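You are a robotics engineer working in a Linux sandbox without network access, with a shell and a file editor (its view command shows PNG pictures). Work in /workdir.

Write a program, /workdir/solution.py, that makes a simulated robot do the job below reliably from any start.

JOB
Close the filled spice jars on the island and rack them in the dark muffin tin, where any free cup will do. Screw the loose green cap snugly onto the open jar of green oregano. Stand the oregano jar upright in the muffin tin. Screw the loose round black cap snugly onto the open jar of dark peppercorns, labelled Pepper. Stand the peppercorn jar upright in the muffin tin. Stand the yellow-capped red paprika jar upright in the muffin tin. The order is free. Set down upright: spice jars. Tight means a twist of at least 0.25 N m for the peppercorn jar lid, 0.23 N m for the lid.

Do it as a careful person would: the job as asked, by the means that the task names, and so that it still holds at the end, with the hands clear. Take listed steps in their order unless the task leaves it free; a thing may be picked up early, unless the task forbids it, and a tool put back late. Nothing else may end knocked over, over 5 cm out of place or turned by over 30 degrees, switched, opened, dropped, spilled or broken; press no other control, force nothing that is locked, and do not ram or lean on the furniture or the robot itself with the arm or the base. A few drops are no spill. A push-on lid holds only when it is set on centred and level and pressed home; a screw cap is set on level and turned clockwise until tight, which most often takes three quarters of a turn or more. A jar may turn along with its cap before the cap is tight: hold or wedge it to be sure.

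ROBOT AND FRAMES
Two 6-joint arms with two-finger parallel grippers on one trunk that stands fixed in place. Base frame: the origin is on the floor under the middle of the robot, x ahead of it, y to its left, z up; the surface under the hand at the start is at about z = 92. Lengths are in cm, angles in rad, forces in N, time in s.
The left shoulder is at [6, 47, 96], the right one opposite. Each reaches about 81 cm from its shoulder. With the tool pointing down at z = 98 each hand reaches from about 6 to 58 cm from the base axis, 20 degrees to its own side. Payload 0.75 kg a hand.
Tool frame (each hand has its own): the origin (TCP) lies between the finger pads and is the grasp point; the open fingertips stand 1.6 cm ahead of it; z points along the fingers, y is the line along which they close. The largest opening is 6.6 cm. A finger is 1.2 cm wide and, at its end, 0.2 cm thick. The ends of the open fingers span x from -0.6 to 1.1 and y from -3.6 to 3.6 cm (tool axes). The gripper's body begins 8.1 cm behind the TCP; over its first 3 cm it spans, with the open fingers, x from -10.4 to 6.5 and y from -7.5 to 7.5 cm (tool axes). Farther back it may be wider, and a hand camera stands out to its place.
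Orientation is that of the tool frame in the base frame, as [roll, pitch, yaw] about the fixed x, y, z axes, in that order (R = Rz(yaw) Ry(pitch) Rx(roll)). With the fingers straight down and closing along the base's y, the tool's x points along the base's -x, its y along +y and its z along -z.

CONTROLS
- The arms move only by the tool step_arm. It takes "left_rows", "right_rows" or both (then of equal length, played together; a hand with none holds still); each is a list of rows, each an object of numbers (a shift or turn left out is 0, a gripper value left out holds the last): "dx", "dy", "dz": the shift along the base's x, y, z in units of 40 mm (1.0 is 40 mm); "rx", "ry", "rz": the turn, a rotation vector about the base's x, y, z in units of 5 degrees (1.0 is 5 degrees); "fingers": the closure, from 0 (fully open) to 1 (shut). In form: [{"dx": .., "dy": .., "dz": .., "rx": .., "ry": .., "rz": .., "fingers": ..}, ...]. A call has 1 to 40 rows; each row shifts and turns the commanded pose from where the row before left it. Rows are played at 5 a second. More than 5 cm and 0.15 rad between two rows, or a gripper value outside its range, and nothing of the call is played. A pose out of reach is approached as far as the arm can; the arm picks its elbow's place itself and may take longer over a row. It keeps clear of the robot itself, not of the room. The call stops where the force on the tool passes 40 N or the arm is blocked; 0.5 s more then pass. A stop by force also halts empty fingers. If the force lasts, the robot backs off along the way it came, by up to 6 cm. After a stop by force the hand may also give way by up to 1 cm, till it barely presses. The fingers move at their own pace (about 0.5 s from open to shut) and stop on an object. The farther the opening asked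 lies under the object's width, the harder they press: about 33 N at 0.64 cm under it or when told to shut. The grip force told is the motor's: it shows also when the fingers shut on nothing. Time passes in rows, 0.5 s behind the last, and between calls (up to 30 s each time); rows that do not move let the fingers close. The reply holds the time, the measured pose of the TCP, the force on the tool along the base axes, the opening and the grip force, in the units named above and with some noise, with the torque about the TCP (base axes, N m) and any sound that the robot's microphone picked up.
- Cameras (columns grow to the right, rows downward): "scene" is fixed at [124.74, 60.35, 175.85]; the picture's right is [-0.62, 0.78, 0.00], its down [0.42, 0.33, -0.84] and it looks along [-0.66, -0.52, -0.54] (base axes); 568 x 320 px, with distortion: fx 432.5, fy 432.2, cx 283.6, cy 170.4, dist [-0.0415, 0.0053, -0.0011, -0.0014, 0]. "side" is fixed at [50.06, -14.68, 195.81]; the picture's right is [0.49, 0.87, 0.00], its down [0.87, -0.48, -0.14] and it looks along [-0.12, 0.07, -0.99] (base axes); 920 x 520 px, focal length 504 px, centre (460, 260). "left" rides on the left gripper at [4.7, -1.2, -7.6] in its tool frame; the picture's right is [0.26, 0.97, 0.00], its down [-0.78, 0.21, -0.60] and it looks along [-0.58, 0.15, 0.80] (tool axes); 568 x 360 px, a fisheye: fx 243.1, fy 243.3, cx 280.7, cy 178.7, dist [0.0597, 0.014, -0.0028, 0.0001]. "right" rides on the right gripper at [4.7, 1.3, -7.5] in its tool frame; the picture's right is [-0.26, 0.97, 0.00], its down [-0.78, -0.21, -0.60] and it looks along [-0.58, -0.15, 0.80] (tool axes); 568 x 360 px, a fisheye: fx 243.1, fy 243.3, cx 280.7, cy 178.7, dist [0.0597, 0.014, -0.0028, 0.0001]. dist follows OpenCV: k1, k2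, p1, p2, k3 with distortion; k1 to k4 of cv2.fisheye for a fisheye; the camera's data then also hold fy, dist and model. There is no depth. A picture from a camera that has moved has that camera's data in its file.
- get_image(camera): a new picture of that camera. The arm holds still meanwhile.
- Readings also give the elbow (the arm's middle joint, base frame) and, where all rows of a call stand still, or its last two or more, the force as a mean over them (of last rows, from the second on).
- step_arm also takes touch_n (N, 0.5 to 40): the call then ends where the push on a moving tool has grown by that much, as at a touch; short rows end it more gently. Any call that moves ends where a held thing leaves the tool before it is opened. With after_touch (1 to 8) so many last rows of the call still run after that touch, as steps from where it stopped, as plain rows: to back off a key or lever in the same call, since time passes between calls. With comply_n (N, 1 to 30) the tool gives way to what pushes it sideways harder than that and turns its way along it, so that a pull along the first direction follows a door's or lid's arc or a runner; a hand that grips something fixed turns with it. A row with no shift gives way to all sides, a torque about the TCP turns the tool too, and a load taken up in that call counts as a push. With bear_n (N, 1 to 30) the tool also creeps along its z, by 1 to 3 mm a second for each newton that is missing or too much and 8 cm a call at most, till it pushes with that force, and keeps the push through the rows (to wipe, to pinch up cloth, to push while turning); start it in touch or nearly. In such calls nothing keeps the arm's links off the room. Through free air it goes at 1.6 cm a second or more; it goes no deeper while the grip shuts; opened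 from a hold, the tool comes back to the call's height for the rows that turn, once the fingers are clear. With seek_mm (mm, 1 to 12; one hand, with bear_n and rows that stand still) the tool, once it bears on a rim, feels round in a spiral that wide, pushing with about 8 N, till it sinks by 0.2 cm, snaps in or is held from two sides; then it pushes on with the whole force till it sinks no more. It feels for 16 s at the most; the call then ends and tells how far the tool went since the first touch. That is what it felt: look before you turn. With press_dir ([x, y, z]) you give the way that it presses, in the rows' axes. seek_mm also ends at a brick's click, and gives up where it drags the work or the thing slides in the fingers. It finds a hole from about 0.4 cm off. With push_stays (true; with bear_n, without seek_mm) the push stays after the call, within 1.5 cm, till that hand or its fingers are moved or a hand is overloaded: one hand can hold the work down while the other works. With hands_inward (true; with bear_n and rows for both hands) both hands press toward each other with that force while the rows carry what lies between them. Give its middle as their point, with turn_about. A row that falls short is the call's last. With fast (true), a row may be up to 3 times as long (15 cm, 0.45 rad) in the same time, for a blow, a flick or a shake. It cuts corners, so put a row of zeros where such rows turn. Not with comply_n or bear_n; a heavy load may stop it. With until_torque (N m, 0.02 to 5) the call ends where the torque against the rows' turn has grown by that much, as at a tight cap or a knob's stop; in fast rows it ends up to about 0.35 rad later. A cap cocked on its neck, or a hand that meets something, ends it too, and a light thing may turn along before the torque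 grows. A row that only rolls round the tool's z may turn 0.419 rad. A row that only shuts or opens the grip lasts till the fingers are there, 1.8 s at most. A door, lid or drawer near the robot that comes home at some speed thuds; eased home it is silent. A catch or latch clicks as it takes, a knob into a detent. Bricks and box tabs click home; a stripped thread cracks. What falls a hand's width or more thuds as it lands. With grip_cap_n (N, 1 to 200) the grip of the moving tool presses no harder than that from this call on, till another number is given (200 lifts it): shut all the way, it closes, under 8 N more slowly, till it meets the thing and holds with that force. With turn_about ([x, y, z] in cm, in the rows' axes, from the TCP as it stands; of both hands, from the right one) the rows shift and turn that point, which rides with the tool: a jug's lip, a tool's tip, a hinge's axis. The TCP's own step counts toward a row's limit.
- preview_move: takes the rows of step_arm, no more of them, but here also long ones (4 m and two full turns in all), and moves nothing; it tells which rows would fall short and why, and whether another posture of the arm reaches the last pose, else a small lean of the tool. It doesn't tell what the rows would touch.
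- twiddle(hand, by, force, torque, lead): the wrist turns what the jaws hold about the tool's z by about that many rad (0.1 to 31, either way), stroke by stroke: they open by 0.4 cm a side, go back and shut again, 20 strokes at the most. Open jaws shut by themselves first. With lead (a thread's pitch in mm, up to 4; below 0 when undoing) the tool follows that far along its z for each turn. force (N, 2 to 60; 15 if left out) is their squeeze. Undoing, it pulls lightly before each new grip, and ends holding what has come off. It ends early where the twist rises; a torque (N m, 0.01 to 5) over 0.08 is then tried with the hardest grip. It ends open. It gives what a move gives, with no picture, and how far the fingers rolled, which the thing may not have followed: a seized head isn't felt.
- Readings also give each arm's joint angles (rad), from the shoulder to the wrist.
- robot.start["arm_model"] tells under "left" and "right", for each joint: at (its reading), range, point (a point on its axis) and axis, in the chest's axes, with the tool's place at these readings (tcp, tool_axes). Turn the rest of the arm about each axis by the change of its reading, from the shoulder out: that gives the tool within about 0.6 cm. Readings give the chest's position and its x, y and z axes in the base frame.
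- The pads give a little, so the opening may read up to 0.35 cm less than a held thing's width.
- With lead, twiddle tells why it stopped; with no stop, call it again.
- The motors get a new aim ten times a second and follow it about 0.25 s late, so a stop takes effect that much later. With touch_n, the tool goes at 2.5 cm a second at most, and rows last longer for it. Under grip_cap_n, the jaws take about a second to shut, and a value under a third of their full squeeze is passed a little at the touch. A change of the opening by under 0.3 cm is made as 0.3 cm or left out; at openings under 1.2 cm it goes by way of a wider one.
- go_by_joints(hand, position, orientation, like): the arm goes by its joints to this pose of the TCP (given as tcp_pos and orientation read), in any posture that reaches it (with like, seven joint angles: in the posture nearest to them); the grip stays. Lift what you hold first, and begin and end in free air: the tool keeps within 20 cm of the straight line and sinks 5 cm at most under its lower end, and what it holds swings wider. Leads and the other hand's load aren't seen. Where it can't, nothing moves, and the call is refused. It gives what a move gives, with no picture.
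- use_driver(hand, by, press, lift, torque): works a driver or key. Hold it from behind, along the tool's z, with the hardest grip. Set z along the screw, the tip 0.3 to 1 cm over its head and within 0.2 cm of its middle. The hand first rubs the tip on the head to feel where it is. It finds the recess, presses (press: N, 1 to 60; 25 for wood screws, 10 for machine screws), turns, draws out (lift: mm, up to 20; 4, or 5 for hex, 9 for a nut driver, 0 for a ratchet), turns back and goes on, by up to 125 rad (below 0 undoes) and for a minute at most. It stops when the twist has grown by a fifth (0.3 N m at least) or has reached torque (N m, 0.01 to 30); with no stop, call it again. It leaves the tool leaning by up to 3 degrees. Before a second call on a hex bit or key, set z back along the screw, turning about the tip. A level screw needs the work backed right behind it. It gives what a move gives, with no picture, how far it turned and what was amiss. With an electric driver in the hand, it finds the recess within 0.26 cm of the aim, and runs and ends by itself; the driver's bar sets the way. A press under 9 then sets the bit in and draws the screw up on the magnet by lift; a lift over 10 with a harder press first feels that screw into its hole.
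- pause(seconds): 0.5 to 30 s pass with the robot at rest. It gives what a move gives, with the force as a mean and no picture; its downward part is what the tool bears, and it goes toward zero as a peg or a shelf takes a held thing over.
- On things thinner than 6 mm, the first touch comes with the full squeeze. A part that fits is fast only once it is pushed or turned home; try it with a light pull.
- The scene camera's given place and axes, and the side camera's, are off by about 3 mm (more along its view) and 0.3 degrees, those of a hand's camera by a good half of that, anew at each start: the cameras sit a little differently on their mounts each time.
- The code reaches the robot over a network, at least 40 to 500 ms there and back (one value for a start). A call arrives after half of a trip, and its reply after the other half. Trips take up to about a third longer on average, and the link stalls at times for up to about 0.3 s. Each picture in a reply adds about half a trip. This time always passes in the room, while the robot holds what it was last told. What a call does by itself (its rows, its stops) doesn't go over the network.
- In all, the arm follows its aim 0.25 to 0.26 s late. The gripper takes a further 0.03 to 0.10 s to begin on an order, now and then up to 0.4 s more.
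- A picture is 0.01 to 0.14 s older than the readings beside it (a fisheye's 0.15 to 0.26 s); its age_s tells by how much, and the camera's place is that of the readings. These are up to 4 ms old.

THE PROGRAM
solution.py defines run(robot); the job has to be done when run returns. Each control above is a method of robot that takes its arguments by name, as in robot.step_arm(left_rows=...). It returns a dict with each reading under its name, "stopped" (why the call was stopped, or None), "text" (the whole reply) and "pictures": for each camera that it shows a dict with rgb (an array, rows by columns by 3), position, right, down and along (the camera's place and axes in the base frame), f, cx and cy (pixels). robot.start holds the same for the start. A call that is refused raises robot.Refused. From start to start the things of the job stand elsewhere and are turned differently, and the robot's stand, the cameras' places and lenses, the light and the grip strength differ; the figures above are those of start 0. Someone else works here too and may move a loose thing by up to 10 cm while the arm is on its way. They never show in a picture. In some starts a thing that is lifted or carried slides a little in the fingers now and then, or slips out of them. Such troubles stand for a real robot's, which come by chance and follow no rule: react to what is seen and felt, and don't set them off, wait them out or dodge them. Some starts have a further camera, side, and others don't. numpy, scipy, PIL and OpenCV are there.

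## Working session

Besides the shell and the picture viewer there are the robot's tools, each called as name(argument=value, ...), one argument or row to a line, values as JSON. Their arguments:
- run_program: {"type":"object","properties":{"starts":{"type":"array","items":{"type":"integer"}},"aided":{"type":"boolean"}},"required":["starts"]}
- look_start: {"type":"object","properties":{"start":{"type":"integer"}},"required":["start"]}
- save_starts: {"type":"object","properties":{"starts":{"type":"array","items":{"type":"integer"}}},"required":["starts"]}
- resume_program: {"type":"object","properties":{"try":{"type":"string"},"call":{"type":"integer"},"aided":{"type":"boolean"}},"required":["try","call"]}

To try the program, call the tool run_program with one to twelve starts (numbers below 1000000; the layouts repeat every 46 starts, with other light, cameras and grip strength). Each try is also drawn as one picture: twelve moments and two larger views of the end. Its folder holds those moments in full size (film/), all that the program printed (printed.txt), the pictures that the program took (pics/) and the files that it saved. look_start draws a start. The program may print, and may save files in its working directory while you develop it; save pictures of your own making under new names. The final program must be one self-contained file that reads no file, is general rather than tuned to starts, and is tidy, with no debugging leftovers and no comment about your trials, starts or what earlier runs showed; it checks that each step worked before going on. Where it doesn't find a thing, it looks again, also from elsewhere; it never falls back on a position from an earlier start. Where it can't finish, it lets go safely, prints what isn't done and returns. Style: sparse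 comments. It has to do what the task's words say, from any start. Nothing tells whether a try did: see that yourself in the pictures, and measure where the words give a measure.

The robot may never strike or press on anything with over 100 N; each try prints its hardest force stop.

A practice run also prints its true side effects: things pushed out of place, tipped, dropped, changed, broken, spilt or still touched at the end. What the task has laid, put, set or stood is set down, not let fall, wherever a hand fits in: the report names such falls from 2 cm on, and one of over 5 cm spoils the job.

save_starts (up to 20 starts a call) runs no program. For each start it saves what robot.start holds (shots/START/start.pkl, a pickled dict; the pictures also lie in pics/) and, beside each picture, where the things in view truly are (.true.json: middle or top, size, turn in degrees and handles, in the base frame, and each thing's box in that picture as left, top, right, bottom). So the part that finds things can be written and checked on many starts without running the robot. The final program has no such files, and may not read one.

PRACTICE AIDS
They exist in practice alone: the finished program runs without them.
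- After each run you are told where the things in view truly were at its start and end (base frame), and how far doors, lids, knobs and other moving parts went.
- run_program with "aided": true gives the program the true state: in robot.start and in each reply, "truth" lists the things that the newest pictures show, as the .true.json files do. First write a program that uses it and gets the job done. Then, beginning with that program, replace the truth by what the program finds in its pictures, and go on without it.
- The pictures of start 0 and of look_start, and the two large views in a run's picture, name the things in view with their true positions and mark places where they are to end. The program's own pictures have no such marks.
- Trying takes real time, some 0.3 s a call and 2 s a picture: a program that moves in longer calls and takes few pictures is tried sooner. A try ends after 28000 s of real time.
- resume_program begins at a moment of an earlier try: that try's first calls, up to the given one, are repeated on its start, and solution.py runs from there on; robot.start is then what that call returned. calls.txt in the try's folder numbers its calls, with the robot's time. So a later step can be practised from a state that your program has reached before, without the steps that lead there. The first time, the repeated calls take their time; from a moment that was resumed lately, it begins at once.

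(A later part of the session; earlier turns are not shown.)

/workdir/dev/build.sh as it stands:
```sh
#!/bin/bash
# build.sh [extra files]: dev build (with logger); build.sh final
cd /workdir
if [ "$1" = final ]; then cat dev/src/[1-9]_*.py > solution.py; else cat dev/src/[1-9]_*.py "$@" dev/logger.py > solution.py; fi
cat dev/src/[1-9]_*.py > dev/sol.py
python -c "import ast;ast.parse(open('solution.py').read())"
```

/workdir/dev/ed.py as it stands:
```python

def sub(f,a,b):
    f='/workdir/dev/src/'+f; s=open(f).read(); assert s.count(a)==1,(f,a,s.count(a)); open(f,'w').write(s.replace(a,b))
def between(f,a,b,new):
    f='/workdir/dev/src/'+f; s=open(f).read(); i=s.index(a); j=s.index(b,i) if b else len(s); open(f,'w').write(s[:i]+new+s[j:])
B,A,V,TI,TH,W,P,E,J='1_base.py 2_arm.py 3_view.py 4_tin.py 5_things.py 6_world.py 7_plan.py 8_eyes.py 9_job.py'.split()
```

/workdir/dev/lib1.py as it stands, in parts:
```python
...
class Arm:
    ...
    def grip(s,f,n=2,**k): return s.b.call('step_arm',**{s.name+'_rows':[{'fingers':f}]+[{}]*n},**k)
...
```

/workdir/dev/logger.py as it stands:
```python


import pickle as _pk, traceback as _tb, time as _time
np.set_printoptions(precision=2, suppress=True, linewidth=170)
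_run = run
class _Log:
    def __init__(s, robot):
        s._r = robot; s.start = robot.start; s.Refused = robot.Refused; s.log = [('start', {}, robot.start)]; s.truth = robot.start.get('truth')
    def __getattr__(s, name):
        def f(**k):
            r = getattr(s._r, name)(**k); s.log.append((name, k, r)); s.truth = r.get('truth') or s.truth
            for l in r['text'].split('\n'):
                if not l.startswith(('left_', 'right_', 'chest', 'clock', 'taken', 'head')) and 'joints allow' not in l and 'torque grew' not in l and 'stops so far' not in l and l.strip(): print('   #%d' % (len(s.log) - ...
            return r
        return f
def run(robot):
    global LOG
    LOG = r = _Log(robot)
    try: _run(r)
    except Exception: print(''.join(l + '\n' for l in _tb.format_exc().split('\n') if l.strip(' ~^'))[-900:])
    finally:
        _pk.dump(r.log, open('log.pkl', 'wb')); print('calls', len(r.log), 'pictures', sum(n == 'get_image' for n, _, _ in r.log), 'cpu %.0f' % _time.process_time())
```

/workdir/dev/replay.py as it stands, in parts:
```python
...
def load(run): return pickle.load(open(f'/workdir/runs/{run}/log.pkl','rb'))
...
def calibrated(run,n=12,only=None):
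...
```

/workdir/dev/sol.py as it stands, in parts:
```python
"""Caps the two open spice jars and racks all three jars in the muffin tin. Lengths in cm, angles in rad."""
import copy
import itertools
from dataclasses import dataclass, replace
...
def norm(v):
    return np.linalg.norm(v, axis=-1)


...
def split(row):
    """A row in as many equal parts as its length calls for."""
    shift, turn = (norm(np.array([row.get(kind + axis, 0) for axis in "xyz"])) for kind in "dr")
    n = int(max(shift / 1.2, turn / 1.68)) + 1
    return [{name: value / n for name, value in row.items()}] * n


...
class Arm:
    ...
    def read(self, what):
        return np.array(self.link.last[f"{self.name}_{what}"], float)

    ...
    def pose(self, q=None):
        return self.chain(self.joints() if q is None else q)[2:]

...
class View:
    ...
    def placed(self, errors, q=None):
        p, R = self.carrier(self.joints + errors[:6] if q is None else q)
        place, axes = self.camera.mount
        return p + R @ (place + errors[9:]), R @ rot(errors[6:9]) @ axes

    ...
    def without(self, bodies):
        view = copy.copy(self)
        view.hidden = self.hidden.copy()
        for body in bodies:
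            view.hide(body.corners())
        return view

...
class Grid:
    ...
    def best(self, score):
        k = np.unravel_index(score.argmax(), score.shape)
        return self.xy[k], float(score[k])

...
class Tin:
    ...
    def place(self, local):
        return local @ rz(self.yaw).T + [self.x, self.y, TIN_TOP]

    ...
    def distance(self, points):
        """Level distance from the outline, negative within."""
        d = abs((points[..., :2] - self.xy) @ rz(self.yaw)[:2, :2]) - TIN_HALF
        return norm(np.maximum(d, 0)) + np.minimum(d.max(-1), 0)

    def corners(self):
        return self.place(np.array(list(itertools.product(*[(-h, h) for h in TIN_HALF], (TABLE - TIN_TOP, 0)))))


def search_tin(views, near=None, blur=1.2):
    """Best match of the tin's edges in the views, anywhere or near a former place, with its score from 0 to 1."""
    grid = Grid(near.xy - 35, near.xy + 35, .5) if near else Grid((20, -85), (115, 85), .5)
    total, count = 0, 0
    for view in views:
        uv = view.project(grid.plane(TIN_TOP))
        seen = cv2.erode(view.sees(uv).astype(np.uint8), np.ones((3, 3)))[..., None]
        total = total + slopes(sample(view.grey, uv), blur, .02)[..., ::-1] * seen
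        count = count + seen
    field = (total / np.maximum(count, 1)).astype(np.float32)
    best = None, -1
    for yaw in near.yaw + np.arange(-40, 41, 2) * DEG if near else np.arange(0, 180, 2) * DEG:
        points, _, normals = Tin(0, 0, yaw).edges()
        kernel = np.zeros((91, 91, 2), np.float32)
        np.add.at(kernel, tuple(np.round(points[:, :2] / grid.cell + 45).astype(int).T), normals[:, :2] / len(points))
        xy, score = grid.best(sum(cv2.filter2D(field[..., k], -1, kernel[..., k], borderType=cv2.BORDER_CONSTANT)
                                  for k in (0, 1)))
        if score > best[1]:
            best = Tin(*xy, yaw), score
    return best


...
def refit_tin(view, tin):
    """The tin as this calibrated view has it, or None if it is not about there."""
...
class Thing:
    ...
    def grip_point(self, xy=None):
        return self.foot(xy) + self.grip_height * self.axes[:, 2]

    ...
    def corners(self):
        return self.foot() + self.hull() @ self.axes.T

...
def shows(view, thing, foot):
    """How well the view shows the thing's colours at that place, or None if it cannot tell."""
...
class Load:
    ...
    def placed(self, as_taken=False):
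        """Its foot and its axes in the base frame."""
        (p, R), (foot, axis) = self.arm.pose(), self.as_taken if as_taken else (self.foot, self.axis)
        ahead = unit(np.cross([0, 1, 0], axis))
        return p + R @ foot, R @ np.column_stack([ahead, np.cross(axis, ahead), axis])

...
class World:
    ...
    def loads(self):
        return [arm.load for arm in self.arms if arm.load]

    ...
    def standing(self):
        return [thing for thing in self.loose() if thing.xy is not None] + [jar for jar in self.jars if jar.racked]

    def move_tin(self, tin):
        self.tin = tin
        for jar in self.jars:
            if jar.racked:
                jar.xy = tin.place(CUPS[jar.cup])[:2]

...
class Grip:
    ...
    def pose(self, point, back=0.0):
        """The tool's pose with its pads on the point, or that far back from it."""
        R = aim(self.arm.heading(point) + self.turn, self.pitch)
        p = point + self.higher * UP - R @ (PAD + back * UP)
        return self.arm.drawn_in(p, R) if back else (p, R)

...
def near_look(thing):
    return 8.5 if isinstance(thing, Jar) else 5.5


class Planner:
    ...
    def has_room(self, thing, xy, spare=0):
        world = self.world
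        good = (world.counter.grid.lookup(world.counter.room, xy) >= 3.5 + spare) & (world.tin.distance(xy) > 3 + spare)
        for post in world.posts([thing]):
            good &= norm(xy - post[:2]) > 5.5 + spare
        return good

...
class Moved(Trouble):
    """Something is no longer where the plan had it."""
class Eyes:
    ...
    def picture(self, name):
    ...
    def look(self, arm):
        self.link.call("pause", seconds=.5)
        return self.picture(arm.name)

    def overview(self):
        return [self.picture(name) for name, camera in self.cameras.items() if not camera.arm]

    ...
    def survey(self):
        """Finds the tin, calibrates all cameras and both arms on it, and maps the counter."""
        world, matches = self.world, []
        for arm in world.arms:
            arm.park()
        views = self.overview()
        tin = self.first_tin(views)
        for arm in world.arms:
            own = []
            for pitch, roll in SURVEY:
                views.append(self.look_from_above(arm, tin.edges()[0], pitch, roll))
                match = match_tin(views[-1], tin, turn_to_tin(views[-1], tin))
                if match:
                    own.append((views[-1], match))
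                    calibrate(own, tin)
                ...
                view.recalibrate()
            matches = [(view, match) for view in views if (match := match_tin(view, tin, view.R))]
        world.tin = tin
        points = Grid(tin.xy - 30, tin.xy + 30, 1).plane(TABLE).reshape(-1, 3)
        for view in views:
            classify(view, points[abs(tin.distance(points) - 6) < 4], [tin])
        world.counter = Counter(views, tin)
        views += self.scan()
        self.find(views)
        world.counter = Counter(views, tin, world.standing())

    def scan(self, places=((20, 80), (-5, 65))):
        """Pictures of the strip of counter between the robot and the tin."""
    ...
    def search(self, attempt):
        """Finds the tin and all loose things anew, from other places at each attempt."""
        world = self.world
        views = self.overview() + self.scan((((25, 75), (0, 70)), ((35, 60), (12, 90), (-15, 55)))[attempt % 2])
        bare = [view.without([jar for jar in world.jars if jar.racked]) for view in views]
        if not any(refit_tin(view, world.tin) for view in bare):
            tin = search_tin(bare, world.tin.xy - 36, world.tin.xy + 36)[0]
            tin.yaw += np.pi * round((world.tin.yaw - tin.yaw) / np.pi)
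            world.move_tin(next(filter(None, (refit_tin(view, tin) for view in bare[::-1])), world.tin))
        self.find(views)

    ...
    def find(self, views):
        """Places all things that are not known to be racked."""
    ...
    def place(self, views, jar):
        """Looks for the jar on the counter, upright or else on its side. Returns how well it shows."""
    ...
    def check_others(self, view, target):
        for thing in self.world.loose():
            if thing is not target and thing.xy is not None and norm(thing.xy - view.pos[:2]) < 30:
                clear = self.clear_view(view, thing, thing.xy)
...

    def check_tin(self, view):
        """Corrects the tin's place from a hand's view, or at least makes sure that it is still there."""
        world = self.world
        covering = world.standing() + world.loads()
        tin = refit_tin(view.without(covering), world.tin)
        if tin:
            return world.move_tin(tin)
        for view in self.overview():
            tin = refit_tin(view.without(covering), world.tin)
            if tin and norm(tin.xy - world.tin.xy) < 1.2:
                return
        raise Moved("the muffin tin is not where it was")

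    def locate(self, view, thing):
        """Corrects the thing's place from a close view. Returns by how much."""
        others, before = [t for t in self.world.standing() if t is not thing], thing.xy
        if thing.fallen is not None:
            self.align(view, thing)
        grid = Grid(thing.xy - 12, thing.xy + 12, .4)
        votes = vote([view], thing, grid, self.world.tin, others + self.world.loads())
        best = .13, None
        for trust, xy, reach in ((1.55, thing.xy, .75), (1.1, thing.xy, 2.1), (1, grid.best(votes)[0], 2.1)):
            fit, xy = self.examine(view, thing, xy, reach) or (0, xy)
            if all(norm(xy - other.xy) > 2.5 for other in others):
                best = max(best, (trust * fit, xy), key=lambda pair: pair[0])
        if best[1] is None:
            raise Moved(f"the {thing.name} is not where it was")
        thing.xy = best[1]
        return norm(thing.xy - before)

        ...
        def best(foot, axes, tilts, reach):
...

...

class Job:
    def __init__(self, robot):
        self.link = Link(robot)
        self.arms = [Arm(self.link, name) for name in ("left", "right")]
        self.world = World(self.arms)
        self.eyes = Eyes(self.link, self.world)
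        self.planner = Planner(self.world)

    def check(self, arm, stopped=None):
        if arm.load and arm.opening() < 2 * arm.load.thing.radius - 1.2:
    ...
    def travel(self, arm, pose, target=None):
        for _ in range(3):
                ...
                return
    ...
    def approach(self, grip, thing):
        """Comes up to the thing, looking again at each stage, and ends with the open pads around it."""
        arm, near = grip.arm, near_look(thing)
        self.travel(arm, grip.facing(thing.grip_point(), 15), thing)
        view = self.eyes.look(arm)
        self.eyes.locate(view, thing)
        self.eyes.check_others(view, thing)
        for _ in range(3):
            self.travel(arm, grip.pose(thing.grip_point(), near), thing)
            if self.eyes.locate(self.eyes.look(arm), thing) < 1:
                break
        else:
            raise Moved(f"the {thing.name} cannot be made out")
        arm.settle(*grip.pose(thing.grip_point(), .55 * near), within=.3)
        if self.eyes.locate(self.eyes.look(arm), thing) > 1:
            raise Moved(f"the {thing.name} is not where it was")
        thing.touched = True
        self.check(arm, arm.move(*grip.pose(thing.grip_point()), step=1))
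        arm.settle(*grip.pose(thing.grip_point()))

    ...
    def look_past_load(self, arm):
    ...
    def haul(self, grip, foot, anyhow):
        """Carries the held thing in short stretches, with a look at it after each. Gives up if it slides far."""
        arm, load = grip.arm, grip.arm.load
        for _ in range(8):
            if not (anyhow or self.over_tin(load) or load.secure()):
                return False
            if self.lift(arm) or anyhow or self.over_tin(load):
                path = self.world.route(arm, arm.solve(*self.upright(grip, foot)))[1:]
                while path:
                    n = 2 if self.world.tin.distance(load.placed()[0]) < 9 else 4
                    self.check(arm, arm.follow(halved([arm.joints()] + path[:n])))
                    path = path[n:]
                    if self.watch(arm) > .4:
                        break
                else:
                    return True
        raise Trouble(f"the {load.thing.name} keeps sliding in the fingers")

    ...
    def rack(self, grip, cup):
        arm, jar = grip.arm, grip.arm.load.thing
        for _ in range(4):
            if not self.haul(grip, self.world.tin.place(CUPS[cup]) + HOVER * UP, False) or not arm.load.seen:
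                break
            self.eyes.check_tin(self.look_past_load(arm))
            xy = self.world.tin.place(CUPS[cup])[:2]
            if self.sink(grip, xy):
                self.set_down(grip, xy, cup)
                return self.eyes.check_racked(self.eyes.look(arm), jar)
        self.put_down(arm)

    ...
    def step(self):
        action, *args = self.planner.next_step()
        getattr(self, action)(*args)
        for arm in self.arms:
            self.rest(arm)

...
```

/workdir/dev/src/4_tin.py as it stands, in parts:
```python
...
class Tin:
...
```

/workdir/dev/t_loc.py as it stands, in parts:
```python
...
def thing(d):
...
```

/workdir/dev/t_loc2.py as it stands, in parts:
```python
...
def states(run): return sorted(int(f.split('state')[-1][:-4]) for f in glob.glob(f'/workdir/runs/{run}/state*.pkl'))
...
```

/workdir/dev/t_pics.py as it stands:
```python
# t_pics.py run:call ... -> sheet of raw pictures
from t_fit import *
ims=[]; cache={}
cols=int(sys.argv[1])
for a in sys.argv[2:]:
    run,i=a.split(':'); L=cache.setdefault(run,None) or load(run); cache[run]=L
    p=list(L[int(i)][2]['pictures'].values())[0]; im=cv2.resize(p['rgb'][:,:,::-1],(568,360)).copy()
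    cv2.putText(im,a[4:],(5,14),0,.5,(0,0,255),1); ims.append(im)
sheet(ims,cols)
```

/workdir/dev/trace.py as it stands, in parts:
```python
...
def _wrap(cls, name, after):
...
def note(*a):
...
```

```bash
cd /workdir/dev; cat > /tmp/e7.py <<'EOF'
import sys; sys.path.insert(0,'/workdir/dev')
from ed import *
between(E, "        bare = [view.without([jar for jar in world.jars if jar.racked]) for view in views]", "        self.find(views)\n\n    def spot", 
'''        world.move_tin(self.tin_in(views)[0])
''')
between(E, "    def check_tin(self, view):", "    def locate(", '''    def tin_in(self, views):
        """The tin as these views have it, and how well it shows."""
        world = self.world
        bare = [view.without([jar for jar in world.jars if jar.racked] + world.loads()) for view in views]
        tin, score = search_tin([view for view in bare if not view.camera.arm], world.tin)
        return next(filter(None, (refit_tin(view, tin) for view in bare[::-1])), tin), score

    def check_tin(self):
        """Makes sure with the fixed cameras that the tin is still in its place."""
        world, views = self.world, []
        for view in self.overview():
            views.append(view)
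            tin, score = self.tin_in(views)
            if norm(tin.corners() - world.tin.corners()).max() < 1.6:
                return
        if score > .25:
            world.move_tin(tin)
            raise Moved("the muffin tin is not where it was")

    def refine_tin(self, view):
        world = self.world
        world.move_tin(refit_tin(view.without(world.standing() + world.loads()), world.tin) or world.tin)

''')
sub(E, "        return [self.picture(name) for name, camera in self.cameras.items() if not camera.arm]", "        return (self.picture(name) for name, camera in self.cameras.items() if not camera.arm)")
sub(E, "        views = self.overview()\n", "        views = list(self.overview())\n")
sub(E, "views = self.overview() + self.scan((((25, 75), (0, 70)), ((35, 60), (12, 90), (-15, 55)))[attempt % 2])", "views = [*self.overview(), *self.scan((((25, 75), (0, 70)), ((35, 60), (12, 90), (-15, 55)))[attempt % 2])]")
sub(E, "        world = self.world\n        views = [*self.overview()", "        views = [*self.overview()")
sub(E, "        world.move_tin(self.tin_in(views)[0])", "        self.world.move_tin(self.tin_in(views)[0])")
sub(J, "            self.eyes.check_tin(self.look_past_load(arm))\n", "            self.eyes.check_tin()\n            self.eyes.refine_tin(self.look_past_load(arm))\n")
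sub(J, '''                    n = 2 if self.world.tin.distance(load.placed()[0]) < 9 else 4
''', '''                    gap = self.world.tin.distance(load.placed()[0])
                    if 2 < gap < 17:
                        self.eyes.check_tin()
                    n = 2 if gap < 9 else 4
''')
sub(J, '''        self.eyes.locate(view, thing)
        self.eyes.check_others(view, thing)
        for _ in range(3):
            self.travel(arm, grip.pose(thing.grip_point(), near), thing)
            if self.eyes.locate(self.eyes.look(arm), thing) < 1:
                break
''', '''        self.eyes.locate(view, thing)
        self.eyes.check_others(view, thing)
        for _ in range(3):
            if norm(thing.xy - planned) > 2.2:
                raise Replan
            self.travel(arm, grip.pose(thing.grip_point(), near), thing)
            if self.eyes.locate(self.eyes.look(arm), thing) < 1:
                break
''')
sub(J, "        arm, near = grip.arm, near_look(thing)\n", "        arm, near, planned = grip.arm, near_look(thing), thing.xy\n")
sub(J, '''        getattr(self, action)(*args)
''', '''        with contextlib.suppress(Replan):
            getattr(self, action)(*args)
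''')
sub(J, '''class Job:
''', '''class Replan(Exception):
    """A thing has turned up too far from its former place for the chosen grip to be trusted."""


class Job:
''')
sub(B, "import copy\n", "import contextlib\nimport copy\n")
EOF
python /tmp/e7.py; cat src/[1-9]_*.py > sol.py; grep -n "search_tin\|overview" src/*; sed -n '/def search(self/,/def spot/p' src/8_eyes.py
```

```text
src/4_tin.py:43:def search_tin(views, near=None, blur=1.2):
src/8_eyes.py:30:    def overview(self):
src/8_eyes.py:49:        tin, score = search_tin(fixed)
src/8_eyes.py:53:                tin, score = max((tin, score), search_tin([view], blur=1.6), key=lambda pair: pair[1])
src/8_eyes.py:62:        views = list(self.overview())
src/8_eyes.py:102:        views = [*self.overview(), *self.scan((((25, 75), (0, 70)), ((35, 60), (12, 90), (-15, 55)))[attempt % 2])]
src/8_eyes.py:212:        tin, score = search_tin([view for view in bare if not view.camera.arm], world.tin)
src/8_eyes.py:218:        for view in self.overview():
    def search(self, attempt):
        """Finds the tin and all loose things anew, from other places at each attempt."""
        views = [*self.overview(), *self.scan((((25, 75), (0, 70)), ((35, 60), (12, 90), (-15, 55)))[attempt % 2])]
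        self.world.move_tin(self.tin_in(views)[0])
        self.find(views)

    def spot(self, views, thing):
```

```bash
cd /workdir/dev; cat > /tmp/t6.py <<'EOF'
import sys; sys.path.insert(0,'/workdir/dev')
from t_loc2 import *
for run in sorted(glob.glob('/workdir/runs/027_*'))+sorted(glob.glob('/workdir/runs/026_*')):
    run=run.split('/')[-1]; L,tin,arms,cams,V=calibrated(run,only=set())
    o=[]
    for k in list(V)[:2]:
        t,sc=search_tin([V[k]],tin); t2=refit_tin(V[k],t); o.append('%.1f/%s'%(norm(t.corners()-tin.corners()).max(),t2 and '%.1f'%norm(t2.corners()-tin.corners()).max()))
    D=[]
    for s in states(run):
        W=pickle.load(open(f'/workdir/runs/{run}/state{s}.pkl','rb')).world; D.append(round(norm(Tin(W.tin.x,W.tin.y,W.tin.yaw).corners()-tin.corners()).max(),1))
    print(run,o,list(dict.fromkeys(map(float,D))))
EOF
ulimit -v 2500000; time timeout 550 python /tmp/t6.py
```

```text
027_start126 ['0.0/0.3', '0.0/0.1'] [0.0, 0.1]
027_start127 ['0.0/0.3', '0.0/0.0'] [0.0, 0.2, 0.1]
027_start128 ['0.0/0.2', '0.0/0.0'] [0.0, 0.1]
027_start129 ['0.0/0.1', '0.0/0.0'] [0.0, 0.1]
027_start130 ['0.5/0.3', '0.0/0.0'] [0.0, 0.4, 0.1]
027_start131 ['0.0/0.0', '0.0/0.7'] [0.0, 0.3, 0.1]
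027_start132 ['0.0/0.1', '0.0/0.0'] [0.0, 0.1]
027_start133 ['0.0/0.2', '0.0/0.5'] [0.0, 0.2, 0.1]
027_start134 ['0.0/0.4', '9.1/8.8'] [0.0, 0.2, 0.3]
027_start135 ['0.0/0.3', '0.0/0.0'] [0.0, 0.1, 0.3]
027_start136 ['0.5/0.4', '0.0/0.0'] [0.0, 0.3, 0.1]
027_start137 ['0.5/0.3', '0.0/0.0'] [0.0, 0.2, 0.1]
026_start2 ['0.0/0.1', '0.0/0.3'] [0.0, 0.3, 0.4]
026_start20 ['0.0/0.5', '0.0/0.1'] [0.0, 0.2, 0.1]
026_start23 ['0.0/0.1', '0.0/0.3'] [0.0, 0.1]
026_start24 ['0.0/0.2', '0.0/0.1'] [0.0, 0.1, 0.2]
026_start25 ['0.0/0.1', '0.0/0.2'] [0.0, 0.1]
026_start26 ['0.0/0.2', '0.0/0.4'] [0.0, 0.2]
026_start27 ['0.0/0.5', '0.0/0.1'] [0.0, 0.1, 0.2]
026_start28 ['0.0/0.2', '0.0/0.9'] [0.0, 0.1]
026_start29 ['0.0/0.1', '0.0/0.1'] [0.0, 0.2, 0.1]
026_start30 ['0.0/0.1', '0.0/0.0'] [0.0, 0.5, 0.1]
026_start32 ['0.0/0.1', '0.0/0.0'] [0.0, 0.2, 0.1]
026_start33 ['0.5/0.0', '0.0/0.0'] [0.0, 0.1]
real	0m22.085s
user	0m12.248s
sys	0m2.057s
```

```bash
cd /workdir/dev; cat > /tmp/e8.py <<'EOF'
import sys; sys.path.insert(0,'/workdir/dev')
from ed import *
between(TI, "        xy, score = grid.best(sum(", "        if score > best[1]:", '''        scores = sum(cv2.filter2D(field[..., k], -1, kernel[..., k], borderType=cv2.BORDER_CONSTANT) for k in (0, 1))
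        if near and yaw == near.yaw:  # a shift by one cup fits nearly as well
            scores[norm(grid.xy - near.xy) < 1] *= 1.2
        xy, score = grid.best(scores)
''')
between(E, "    def tin_in(self, views):", "    def check_tin(self):", '''    def tin_in(self, views):
        """The tin as these views have it, near its former place. If it does not show, it is taken to be still there."""
        world = self.world
        bare = [view.without([jar for jar in world.jars if jar.racked] + world.loads()) for view in views]
        tin, score = search_tin(bare, world.tin)
        return next(filter(None, (refit_tin(view, tin) for view in bare)), tin) if score > .25 else world.tin

''')
between(E, "    def check_tin(self):", "    def refine_tin", '''    def check_tin(self):
        """Makes sure with the fixed cameras that the tin is still in its place."""
        views = []
        for view in self.overview():
            views.append(view)
            tin = self.tin_in(views)
            if norm(tin.corners() - self.world.tin.corners()).max() < 1.6:
                return
        self.world.move_tin(tin)
        raise Moved("the muffin tin is not where it was")

''')
sub(E, "self.tin_in(views)[0])", "self.tin_in(views))")
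EOF
python /tmp/e8.py; cat src/[1-9]_*.py > sol.py; cat > /tmp/t7.py <<'EOF'
import sys; sys.path.insert(0,'/workdir/dev')
from t_fit import *
import t_loc2
rng=np.random.default_rng(0)
for run in ['027_start134','027_start126','027_start130','027_start133','027_start137','026_start28','026_start24']:
    L,tin,arms,cams,V=calibrated(run,only=set()); v=list(V.values())[:2]
    o=['%.1f s%.2f'%(norm(t.corners()-tin.corners()).max(),s) for t,s in (search_tin(x,tin) for x in (v[:1],v[1:],v))]
    for d in ([8.02,0],[0,8.32],[-8.02,0],[0,-8.32],[1.5,0],[5,7],[-9,-4]):
        w=Tin(*tin.place(np.r_[d,0])[:2],tin.yaw); t,s=search_tin(v[:1],w); t=refit_tin(v[0],t) or t; o.append('%.1f'%norm(t.corners()-tin.corners()).max())
    print(run,o)
    if run.endswith('134'): cv2.imwrite('/tmp/m1.png',np.hstack([v[1].rgb[:,:,::-1],v[1].rgb[:,:,::-1]*(1-v[1].hidden[...,None])]))
EOF
rm -f /tmp/m1.png; ulimit -v 2500000; time timeout 550 python /tmp/t7.py
```

```text
027_start134 ['0.0 s0.88', '0.0 s0.48', '0.0 s0.82', '8.3', '0.4', '0.4', '0.4', '0.4', '0.4', '0.4']
027_start126 ['0.0 s0.88', '0.0 s1.03', '0.0 s0.95', '0.3', '0.3', '0.3', '0.3', '0.3', '0.3', '0.3']
027_start130 ['0.5 s0.88', '0.0 s1.03', '0.0 s0.96', '0.2', '0.2', '0.2', '0.3', '0.2', '0.2', '0.3']
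027_start133 ['0.0 s0.90', '0.0 s0.88', '0.0 s0.89', '0.2', '0.2', '7.8', '0.2', '0.2', '0.2', '0.2']
027_start137 ['0.5 s0.84', '0.0 s1.02', '0.0 s0.93', '0.3', '0.4', '0.4', '0.4', '0.3', '0.4', '0.4']
026_start28 ['0.0 s0.93', '0.0 s0.86', '0.0 s0.89', '0.2', '0.3', '0.3', '0.2', '0.2', '0.2', '0.3']
026_start24 ['0.0 s0.89', '0.0 s1.03', '0.0 s0.96', '0.2', '0.2', '7.9', '0.3', '0.2', '0.2', '0.2']
real	0m13.146s
user	0m12.955s
sys	0m0.320s
```

View /tmp/m1.png

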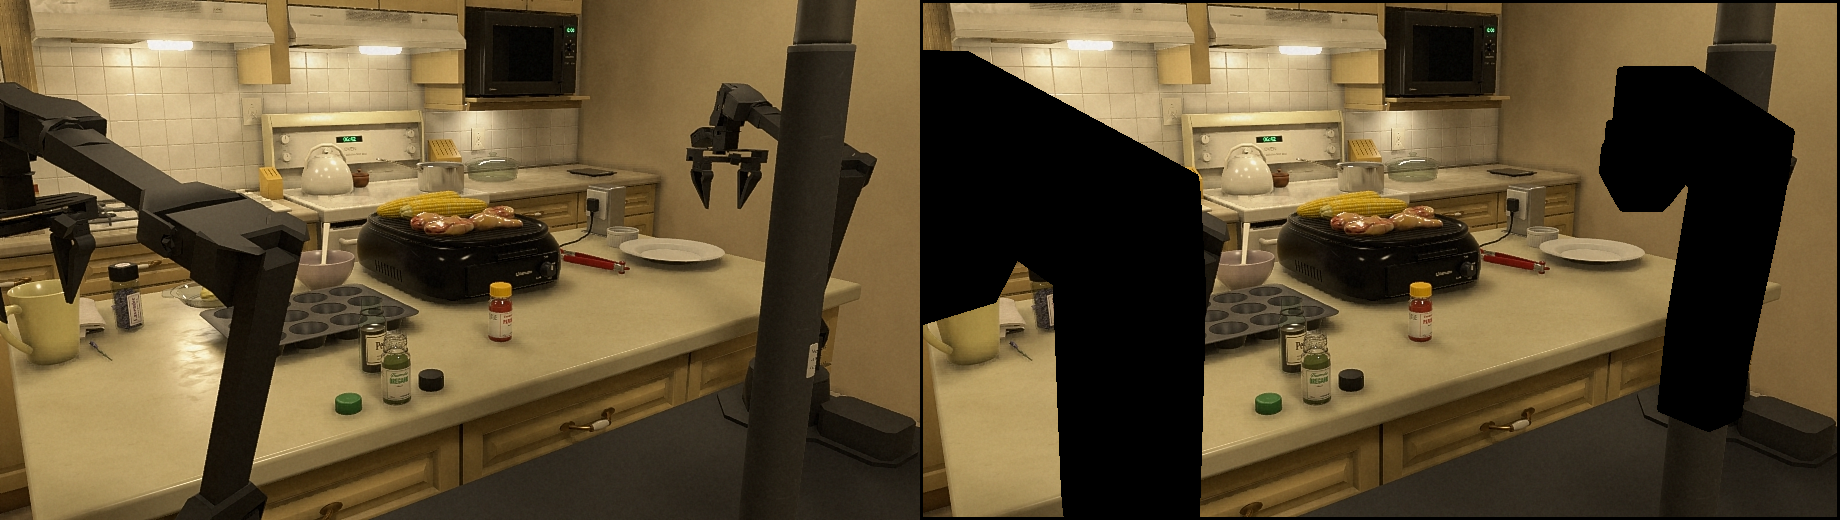

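```bash
cd /workdir; cat > dev/x_noside.py <<'EOF'

_einit = Eyes.__init__
def _ei(self, link, world):
    _einit(self, link, world); self.cameras.pop('side', None)
Eyes.__init__ = _ei
EOF
python - <<'EOF'
s=open('/workdir/dev/trace.py').read()
if 'Replan' not in s:
    s+='''_rinit = Replan.__init__
def _ri(self, *a): _rinit(self, *a); print('replan', end=' ')
Replan.__init__ = _ri
_wrap(Eyes, 'tin_in', lambda s, r, v: note('tin', len(v), '%.1f' % norm(r.corners() - s.world.tin.corners()).max()))
'''
    open('/workdir/dev/trace.py','w').write(s)
s=open('/workdir/dev/logger.py').read()
s=s.replace("and 'stops so far' not in l","and 'stops so far' not in l and 'out of reach' not in l")
open('/workdir/dev/logger.py','w').write(s)
EOF
dev/build.sh dev/trace.py dev/x_move.py dev/x_noside.py
```

```text
(no output)
```

run_program(
  starts=[1,7,14,25,36,44],
  aided=true,
)

```text
start 1: the program ran to its end; ended at 839 s after 530 calls; force stops 0; side effects: none; picture: runs/032_start1/film.png
truly, at the start (base frame, cm): spice jar middle [43.1, 15.5, 97.0], turned -89.0 degrees; muffin tin middle [65.5, 15.9, 93.6], turned 85.0 degrees; peppercorn jar middle [38.0, -0.7, 98.1], turned -164.0 degrees; spice jar middle [47.4, -13.0, 97.0], turned 46.0 degrees; grill dial middle [60.7, -51.3, 97.3], turned to 0.0 degrees (shut 0.0, open 230.0); lid middle [47.4, -13.0, 101.4], turned 46.0 degrees; middle island drawer middle [46.4, -33.0, 77.6], slid to 0.0 (shut 0.0, open 37.0)
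truly, at the end (base frame, cm): spice jar middle [56.6, 12.7, 97.4], turned -148.0 degrees; muffin tin middle [65.5, 15.8, 93.6], turned 85.0 degrees; peppercorn jar middle [58.3, 28.6, 98.5], turned 145.0 degrees; spice jar middle [56.0, 4.7, 97.4], turned 54.0 degrees; grill dial middle [60.7, -51.3, 97.3], turned to 0.0 degrees (shut 0.0, open 230.0); peppercorn jar lid middle [58.3, 28.6, 104.0], turned 120.0 degrees
truly, parts that move: grill dial turns from 0 (shut) to 230 (open) degrees: 0 at the start, 0 to 0 on the way, 0 at the end; middle island drawer slides from 0 (shut) to 370 (open) mm: 0 at the start, 0 to 0 on the way, 0 at the end; left island drawer slides from 0 (shut) to 370 (open) mm: 0 at the start, 0 to 0 on the way, 0 at the end
#49 papR36=2 MOVED gre [-3.  3.] #120 greL78>34,16 replan #124 Clore S MOVED ore [-0. -5.] #153 oreL60>32,20 replan #157 oreL60>32,20 #186 Tlore #230 oreL60=5 MOVED pep [-7. -1.] #288 pepL60>40,14 replan #292 pepL60>40,14 MOVED pep [ 1. -3.] #328 Clpep !#346 Setback: the peppercorn jar is not where it was.
#396 Clpep S #425 Tlpep #470 pepL60=11 All three jars are closed and racked.
calls 531 pictures 169 cpu 54

start 7: the program ran to its end; ended at 1179 s after 661 calls; force stops 0; side effects: none; picture: runs/032_start7/film.png
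truly, at the start (base frame, cm): spice jar middle [46.3, 17.7, 97.0], turned -46.0 degrees; muffin tin middle [71.5, 16.0, 93.6], turned -96.0 degrees; peppercorn jar middle [51.2, 10.5, 98.1], turned 73.0 degrees; spice jar middle [33.7, -9.9, 97.0], turned 54.0 degrees; lid middle [40.0, 17.6, 92.9], turned -90.0 degrees; peppercorn jar lid middle [40.0, 3.6, 93.1], turned -90.0 degrees; lid middle [33.7, -9.9, 101.4], turned 54.0 degrees; grill dial middle [65.7, -36.3, 97.3], turned to 0.0 degrees (shut 0.0, open 230.0)
truly, at the end (base frame, cm): spice jar middle [61.9, 4.9, 97.4], turned -161.0 degrees; muffin tin middle [71.5, 16.0, 93.6], turned -96.0 degrees; peppercorn jar middle [64.6, 28.8, 98.5], turned -41.0 degrees; spice jar middle [63.7, 21.0, 97.4], turned 94.0 degrees
truly, parts that move: grill dial turns from 0 (shut) to 230 (open) degrees: 0 at the start, 0 to 0 on the way, 0 at the end; left island drawer slides from 0 (shut) to 370 (open) mm: 0 at the start, 0 to 0 on the way, 0 at the end; middle island drawer slides from 0 (shut) to 370 (open) mm: 0 at the start, 0 to 0 on the way, 0 at the end
#49 papL48=8 MOVED pep [-1. -3.] #131 pepL75>36,10 replan #135 pepR26>36,10 MOVED gre [ 2. -5.] #184 Clore replan #188 greL54>40,22 MOVED ore [-7. -1.] #210 oreL60>48,22 !#213 Setback: the oregano jar is not where it was.
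#235 Clore S MOVED ore [-3.  8.] #263 oreL48>36,-14 replan #267 oreL48>36,-14 #324 Trore #373 oreL36=2 #439 blaR66>48,-12 #477 blaR78>36,2 #511 Clpep S #540 Tlpep #593 pepL48=11 All three jars are closed and racked.
calls 662 pictures 216 cpu 56

start 14: the program ran to its end; ended at 920 s after 540 calls; force stops 0; side effects: none; picture: runs/032_start14/film.png
truly, at the start (base frame, cm): spice jar middle [44.0, 24.3, 97.0], turned 59.0 degrees; muffin tin middle [67.1, 21.7, 93.6], turned 95.0 degrees; peppercorn jar middle [33.6, -1.6, 98.1], turned -128.0 degrees; spice jar middle [39.1, -13.5, 97.0], turned 95.0 degrees; lid middle [35.0, 21.8, 92.9], turned -90.0 degrees; peppercorn jar lid middle [35.0, 7.8, 93.1], turned -90.0 degrees; lid middle [39.1, -13.5, 101.4], turned 95.0 degrees; grill dial middle [60.7, -31.3, 97.3], turned to 0.0 degrees (shut 0.0, open 230.0)
truly, at the end (base frame, cm): spice jar middle [59.8, 8.9, 97.4], turned -30.0 degrees; muffin tin middle [67.1, 21.6, 93.6], turned 95.0 degrees; peppercorn jar middle [59.2, 16.9, 98.5], turned 76.0 degrees; spice jar middle [57.6, 32.7, 97.4], turned 112.0 degrees; lid middle [57.6, 32.7, 101.8], turned 112.0 degrees; right island drawer middle [46.4, -67.0, 77.6], slid to 0.0 (shut 0.0, open 37.0)
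truly, parts that move: grill dial turns from 0 (shut) to 230 (open) degrees: 0 at the start, 0 to 0 on the way, 0 at the end; right island drawer slides from 0 (shut) to 370 (open) mm: 0 at the start, 0 to 0 on the way, 0 at the end; left island drawer slides from 0 (shut) to 370 (open) mm: 0 at the start, 0 to 0 on the way, 0 at the end; middle island drawer slides from 0 (shut) to 370 (open) mm: 0 at the start, 0 to 0 on the way, 0 at the end
MOVED pap [-2. -5.] #49 papR60>48,2 replan #53 papR60>32,-14 MOVED pap [-4.  1.] #80 papR36>44,-2 replan #84 papL36=11 MOVED gre [-5.  7.] #161 Clore !#164 Setback: the green cap is not where it was.
#189 Clore S #217 oreL60>34,24 #247 Tlore MOVED ore [0. 5.] #296 oreL36=2 replan #300 oreL48=2 #359 pepL60>34,16 #390 Clpep S #422 Tlpep #473 pepL60=5 ~0.6 ~0.8 All three jars are closed and racked.
calls 541 pictures 167 cpu 49

start 25: the program ran to its end; ended at 782 s after 459 calls; force stops 0; side effects: spice tipped; spice was dropped, not set down; spice jar was let fall 5 cm into its place; picture: runs/032_start25/film.png
truly, at the start (base frame, cm): spice jar middle [36.6, -3.5, 97.0], turned 68.0 degrees; muffin tin middle [59.3, 3.9, 93.6], turned -103.0 degrees; peppercorn jar middle [27.6, -11.9, 98.1], turned -77.0 degrees; spice jar middle [38.8, -20.6, 97.0], turned -80.0 degrees; lid middle [38.8, -20.6, 101.4], turned -80.0 degrees; peppercorn jar lid middle [27.2, -3.0, 93.1], turned -90.0 degrees; lid middle [27.2, 11.0, 92.9], turned -90.0 degrees
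truly, at the end (base frame, cm): spice jar middle [29.9, 13.9, 94.2], turned 57.0 degrees; muffin tin middle [59.3, 3.9, 93.6], turned -103.0 degrees; peppercorn jar middle [48.5, -5.9, 98.5], turned -162.0 degrees; spice jar middle [50.3, 1.8, 97.4], turned -70.0 degrees; grill dial middle [60.7, -51.3, 97.3], turned to 0.0 degrees (shut 0.0, open 230.0)
truly, parts that move: grill dial turns from 0 (shut) to 230 (open) degrees: 0 at the start, 0 to 0 on the way, 0 at the end; left island drawer slides from 0 (shut) to 370 (open) mm: 0 at the start, 0 to 0 on the way, 0 at the end; middle island drawer slides from 0 (shut) to 370 (open) mm: 0 at the start, 0 to 0 on the way, 0 at the end
#49 papR48=5 MOVED pep [-3.  7.] #116 Crpep !#119 Setback: the peppercorn jar is not where it was.
#144 Crpep S MOVED pep [-1. -6.] #173 pepR60>32,-24 replan #177 pepR60>32,-24 MOVED pep [-7.  2.] #208 pepR60>32,-24 replan #212 Trpep #253 pepR60=2 ~0.6 MOVED ore [0. 4.] #318 oreL60>36,10 replan #322 oreL60>36,10 ~4.7 #365 Clore !#368 Setback: the oregano jar is not where it was.
!#387 Setback: no way was found to go on.
!#408 Setback: no way was found to go on.
!#423 Setback: no way was found to go on.
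!#444 Setback: no way was found to go on.
!#459 Setback: no way was found to go on.
Not done: the green cap is not tight on the oregano jar; the oregano jar is not seen standing in the tin.
calls 460 pictures 156 cpu 46

start 36: the program ran to its end; ended at 1389 s after 988 calls; force stops 1, the hardest at 40 N; side effects: peppercorn jar tipped; picture: runs/032_start36/film.png
truly, at the start (base frame, cm): spice jar middle [54.0, 34.8, 97.0], turned 52.0 degrees; muffin tin middle [72.0, 15.5, 93.6], turned -90.0 degrees; peppercorn jar middle [46.4, 14.1, 98.1], turned 116.0 degrees; spice jar middle [50.8, -14.2, 97.0], turned 32.0 degrees; lid middle [50.8, -14.2, 101.4], turned 32.0 degrees
truly, at the end (base frame, cm): spice jar middle [63.6, 19.7, 97.4], turned -75.0 degrees; muffin tin middle [71.8, 15.6, 93.6], turned -91.0 degrees; peppercorn jar middle [53.9, 12.5, 95.7], turned 99.0 degrees; spice jar middle [63.3, 11.8, 97.4], turned 60.0 degrees; peppercorn jar lid middle [42.3, 47.8, 93.1], turned 105.0 degrees
truly, parts that move: left island drawer slides from 0 (shut) to 370 (open) mm: 0 at the start, 0 to 0 on the way, 0 at the end; middle island drawer slides from 0 (shut) to 370 (open) mm: 0 at the start, 0 to 0 on the way, 0 at the end; grill dial turns from 0 (shut) to 230 (open) degrees: 0 at the start, 0 to 0 on the way, 0 at the end
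MOVED pap [3. 7.] #49 papR60>44,-10 replan #53 papR60>44,-6 MOVED pap [-6. -6.] #84 papL36=5 replan #88 papL48=5    #131 step_arm stopped in row 4 (left hand): the force on the tool passed its limit at 40 
MOVED ore [ 0. -8.] #159 Clore !#175 Setback: the oregano jar is not where it was.
#227 Clore S #256 oreL36>40,-14 #352 Trore #429 oreL36=8 MOVED pep [8. 4.] #514 Clpep !#536 Setback: the peppercorn jar is not where it was.
#571 Clpep !#592 Setback: the peppercorn jar is not where it was.
#639 Clpep !#660 Setback: the peppercorn jar is not where it was.
#699 pepL36>40,-14 replan #703 pepL36>40,-14 !#709 Setback: the peppercorn jar is not where it was.
#734 Clpep !#737 Setback: the peppercorn jar is not where it was.
#756 pepL36>40,-14 replan #760 pepL36>40,-14 !#766 Setback: the peppercorn jar is not where it was.
#791 Clpep !#794 Setback: the peppercorn jar is not where it was.
#813 pepL36>40,-14 replan #817 pepL36>40,-14 !#823 Setback: the peppercorn jar is not where it was.
#848 Clpep !#851 Setback: the peppercorn jar is not where it was.
#870 pepL36>40,-14 replan #874 pepL36>40,-14 !#880 Setback: the peppercorn jar is not where it was.
#905 Clpep !#908 Setback: the peppercorn jar is not where it was.
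#927 pepL36>40,-14 !#930 Setback: the peppercorn jar is not where it was.
#952 Clpep !#955 Setback: the peppercorn jar is not where it was.
#974 pepL36>40,-14 replan #978 pepL36>40,-14 !#984 Setback: the peppercorn jar is not where it was.
Not done: the black cap is not tight on the peppercorn jar; the peppercorn jar is not seen standing in the tin.
calls 989 pictures 328 cpu 71

start 44: the program ran to its end; ended at 743 s after 544 calls; force stops 0; side effects: none; picture: runs/032_start44/film.png
truly, at the start (base frame, cm): spice jar middle [43.5, 27.2, 97.0], turned 54.0 degrees; muffin tin middle [67.0, 9.9, 93.6], turned -90.0 degrees; peppercorn jar middle [49.2, 8.0, 98.1], turned 142.0 degrees; spice jar middle [55.2, -18.6, 97.0], turned 51.0 degrees; lid middle [40.0, 15.9, 92.9], turned -90.0 degrees; peppercorn jar lid middle [40.0, 1.9, 93.1], turned -90.0 degrees; lid middle [55.2, -18.6, 101.4], turned 51.0 degrees; grill dial middle [65.7, -51.3, 97.3], turned to 0.0 degrees (shut 0.0, open 230.0); left island drawer middle [51.4, 21.0, 77.6], slid to 0.0 (shut 0.0, open 37.0)
truly, at the end (base frame, cm): spice jar middle [58.7, 22.0, 97.4], turned -45.0 degrees; muffin tin middle [66.9, 9.9, 93.6], turned -90.0 degrees; peppercorn jar middle [58.5, 5.9, 98.5], turned -59.0 degrees; spice jar middle [58.4, -2.1, 97.4], turned 61.0 degrees; grill dial middle [65.7, -51.3, 97.3], turned to 0.0 degrees (shut 0.0, open 230.0)
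truly, parts that move: grill dial turns from 0 (shut) to 230 (open) degrees: 0 at the start, 0 to 0 on the way, 0 at the end; left island drawer slides from 0 (shut) to 370 (open) mm: 0 at the start, 0 to 0 on the way, 0 at the end; middle island drawer slides from 0 (shut) to 370 (open) mm: 0 at the start, 0 to 0 on the way, 0 at the end
MOVED tin [-4. -2.] #49 papR26=2 !#64 Setback: the muffin tin is not where it was.
#94 papR26=2 MOVED gre [5. 4.] #149 Clore replan #153 Clore S MOVED ore [-7. -3.] #183 oreL60>38,22 replan #187 oreL60>38,22 MOVED ore [-6. -4.] #218 oreL60>40,20 replan #222 Tlore #277 oreL60=11 #335 pepL60>42,16 #379 Clpep s S #424 Tlpep #480 pepL48=5 All three jars are closed and racked.
calls 545 pictures 161 cpu 51
```

```bash
cd /workdir/dev; ulimit -v 2500000; python t_show.py 032_start25 left 330 366 spijar | cut -c1-200 | sed 's/spijar \[50.3  1.8 97.4\] t0//' | grep -v get_image; awk '{n=substr($1,2)+0} n>=330 && n<=368' ../runs/032_start25/details.txt | cut -c1-150; python events.py 032_start36
```

```text
330 paus 0 {'seconds': 0.5} t559.1 [ 35.5  -1.9 101.5] F [-9. 16. -4.] o6.60 g0 spijar [36.6 -3.5 97. ] t0 
332 step 5  t561.2 [36.6 -3.8 97.6] F [-9. 18. -4.] o6.60 g0 spijar [36.6 -3.5 97. ] t0 
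333 step 1  t562.2 [36.7 -4.  97.6] F [-11.  20.  -5.] o6.60 g0 spijar [36.6 -3.5 97. ] t0 
334 step 1  t563.2 [36.7 -4.  97.6] F [-13.  19.  -5.] o6.60 g0 spijar [36.6 -3.5 97. ] t0 
335 step 2  t565.0 [36.7 -4.  97.6] F [-7. 11. -1.] o4.16 g30  spijar [36.7 -3.5 97. ] t0
337 step 4  t567.0 [36.8 -4.  99.8] F [ -2.   3. -11.] o4.12 g28  spijar [36.7 -3.4 99.1] t1
340 step 4  t570.3 [36.9 -3.7 99.8] F [ 14. -23.   4.] o4.12 g29  spijar [36.8 -3.  99.1] t0
343 step 4  t572.7 [36.6 -3.1 99.8] F [ 14. -22.   2.] o4.12 g29  spijar [36.5 -2.4 99.2] t1
346 step 4  t575.2 [36.7 -1.8 99.9] F [ 13. -21.   2.] o4.12 g28  spijar [36.6 -1.1 99.3] t0
349 step 4  t577.6 [36.5 -0.2 99.9] F [ 12. -20.   2.] o4.12 g29  spijar [36.4  0.5 99.3] t0
352 step 4  t580.0 [ 36.4   2.  100. ] F [ 12. -18.   2.] o4.12 g29  spijar [36.3  2.6 99.4] t1
355 step 4  t582.5 [ 36.    4.9 100. ] F [ 12. -16.   2.] o4.12 g29  spijar [35.9  5.5 99.3] t0
358 step 6  t585.8 [ 35.7   9.6 100.7] F [ 10. -13.   1.] o4.12 g29  spijar [ 35.6  10.2 100. ] t1
360 step 3  t588.2 [36.1  9.4 99.8] F [-10.  13.  -6.] o4.12 g29  spijar [35.9 10.1 99.1] t1
362 step 2  t589.8 [36.1  9.4 99.8] F [-1.  0. -1.] o4.12 g28  spijar [35.9 10.  99.1] t2
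363 step 2  t591.1 [36.   9.4 99.8] F [-1.  0. -2.] o6.60 g0  spijar [29.9 13.9 94.2] t90
364 step 8  t593.5 [ 33.6  12.3 107.6] F [ 0.  1. -9.] o6.60 g0 spijar [29.9 13.9 94.2] t90 
365 step 20  t598.2 [ 29.3  57.6 116.8] F [ -8.  -5. -12.] o6.60 g0 spijar [29.9 13.9 94.2] t90 
366 step 21  t603.2 [ 27.1  10.7 108.4] F [ -8.  16. -11.] o6.60 g0 spijar [29.9 13.9 94.2] t90 
#331 loc ore d13 shift 0.08 err [0.34 0.32] 
#335 grasp ore 4.16
#338 load ore moved 0.00 fit 0.37 foot [37.2 -3.5 93.6] t0 err [ 0.5 -0.1 -0.5] t1 o4.12
#339 tin 1 0.0
#341 load ore moved 0.00 fit 0.37 foot [37.4 -3.1 93.6] t0 err [ 0.6 -0.1 -0.5] t0 o4.12
#342 tin 1 0.1
#344 load ore moved 0.00 fit 0.37 foot [37.  -2.5 93.6] t0 err [ 0.6 -0.1 -0.6] t1 o4.12
#345 tin 1 0.0
#347 load ore moved 0.00 fit 0.37 foot [37.2 -1.1 93.7] t0 err [ 0.6 -0.1 -0.6] t1 o4.12
#348 tin 1 0.1
#350 load ore moved 0.00 fit 0.37 foot [37.   0.3 93.7] t0 err [ 0.6 -0.2 -0.6] t0 o4.12
#351 tin 1 0.1
#353 load ore moved 0.00 fit 0.37 foot [36.8  2.5 93.8] t0 err [ 0.5 -0.2 -0.5] t1 o4.12
#354 tin 1 0.1
#356 load ore moved 0.00 fit 0.29 foot [36.4  5.4 93.7] t0 err [ 0.5 -0.1 -0.6] t0 o4.12
#357 tin 1 0.1
#359 load ore moved 4.67 fit 0.47 foot [35.9 10.3 89.9] t2 err [ 0.2  0.3 -5.1] t1 o4.12
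#361 load ore moved 0.00 fit 0.47 foot [36.  10.6 88.9] t0 err [ 0.1  0.5 -5.2] t2 o4.12
#368 loc gre d23 shift 1.62 err [0.17 0.2 ] 
032_start36
  #245 SLIDE lidlid21 left [ 0.2 -0.   0.9] [0.2 0.  0.9] tilt 3 22 z 105.4 open 3.72
  #248 SLIDE spijar34 left [-1.1  0.7  7.9] [0.1 0.1 6. ] tilt 0 1 z 97.0 open 3.75
  #248 SLIDE lidlid21 left [0.2 0.  0.9] [ 0.2 -0.1  1. ] tilt 22 0 z 102.0 open 3.75
  #382 SLIDE spijar34 right [-0.1 -0.4  6. ] [-0.1  0.3  5.9] tilt 1 2 z 97.2 open 3.81
  #382 SLIDE lidlid21 right [-0.  -0.2  1.3] [0.2 0.3 1.3] tilt 1 2 z 101.8 open 3.81
  #392 SLIDE spijar34 right [-0.3 -0.4  5.6] [-0.2  0.3  5.5] tilt 2 2 z 97.2 open 3.78
  #519..521 move pepjar14 [47.5 13.9 98.3] [50.5 13.5 98. ]
  #522 MOVE pepjar14 [50.5 13.5 98. ] [53.9 12.5 95.7] tilt 38 75 L [44.2  7.7 97.3] R [ 28.4 -57.4 117.9]
```

```bash
cd /workdir/dev; ulimit -v 2500000; rm -f /tmp/m1.png; python t_pics.py 3 032_start25:336 032_start25:350 032_start25:353 032_start25:356 032_start25:359 032_start36:517
```

```text
(no output)
```

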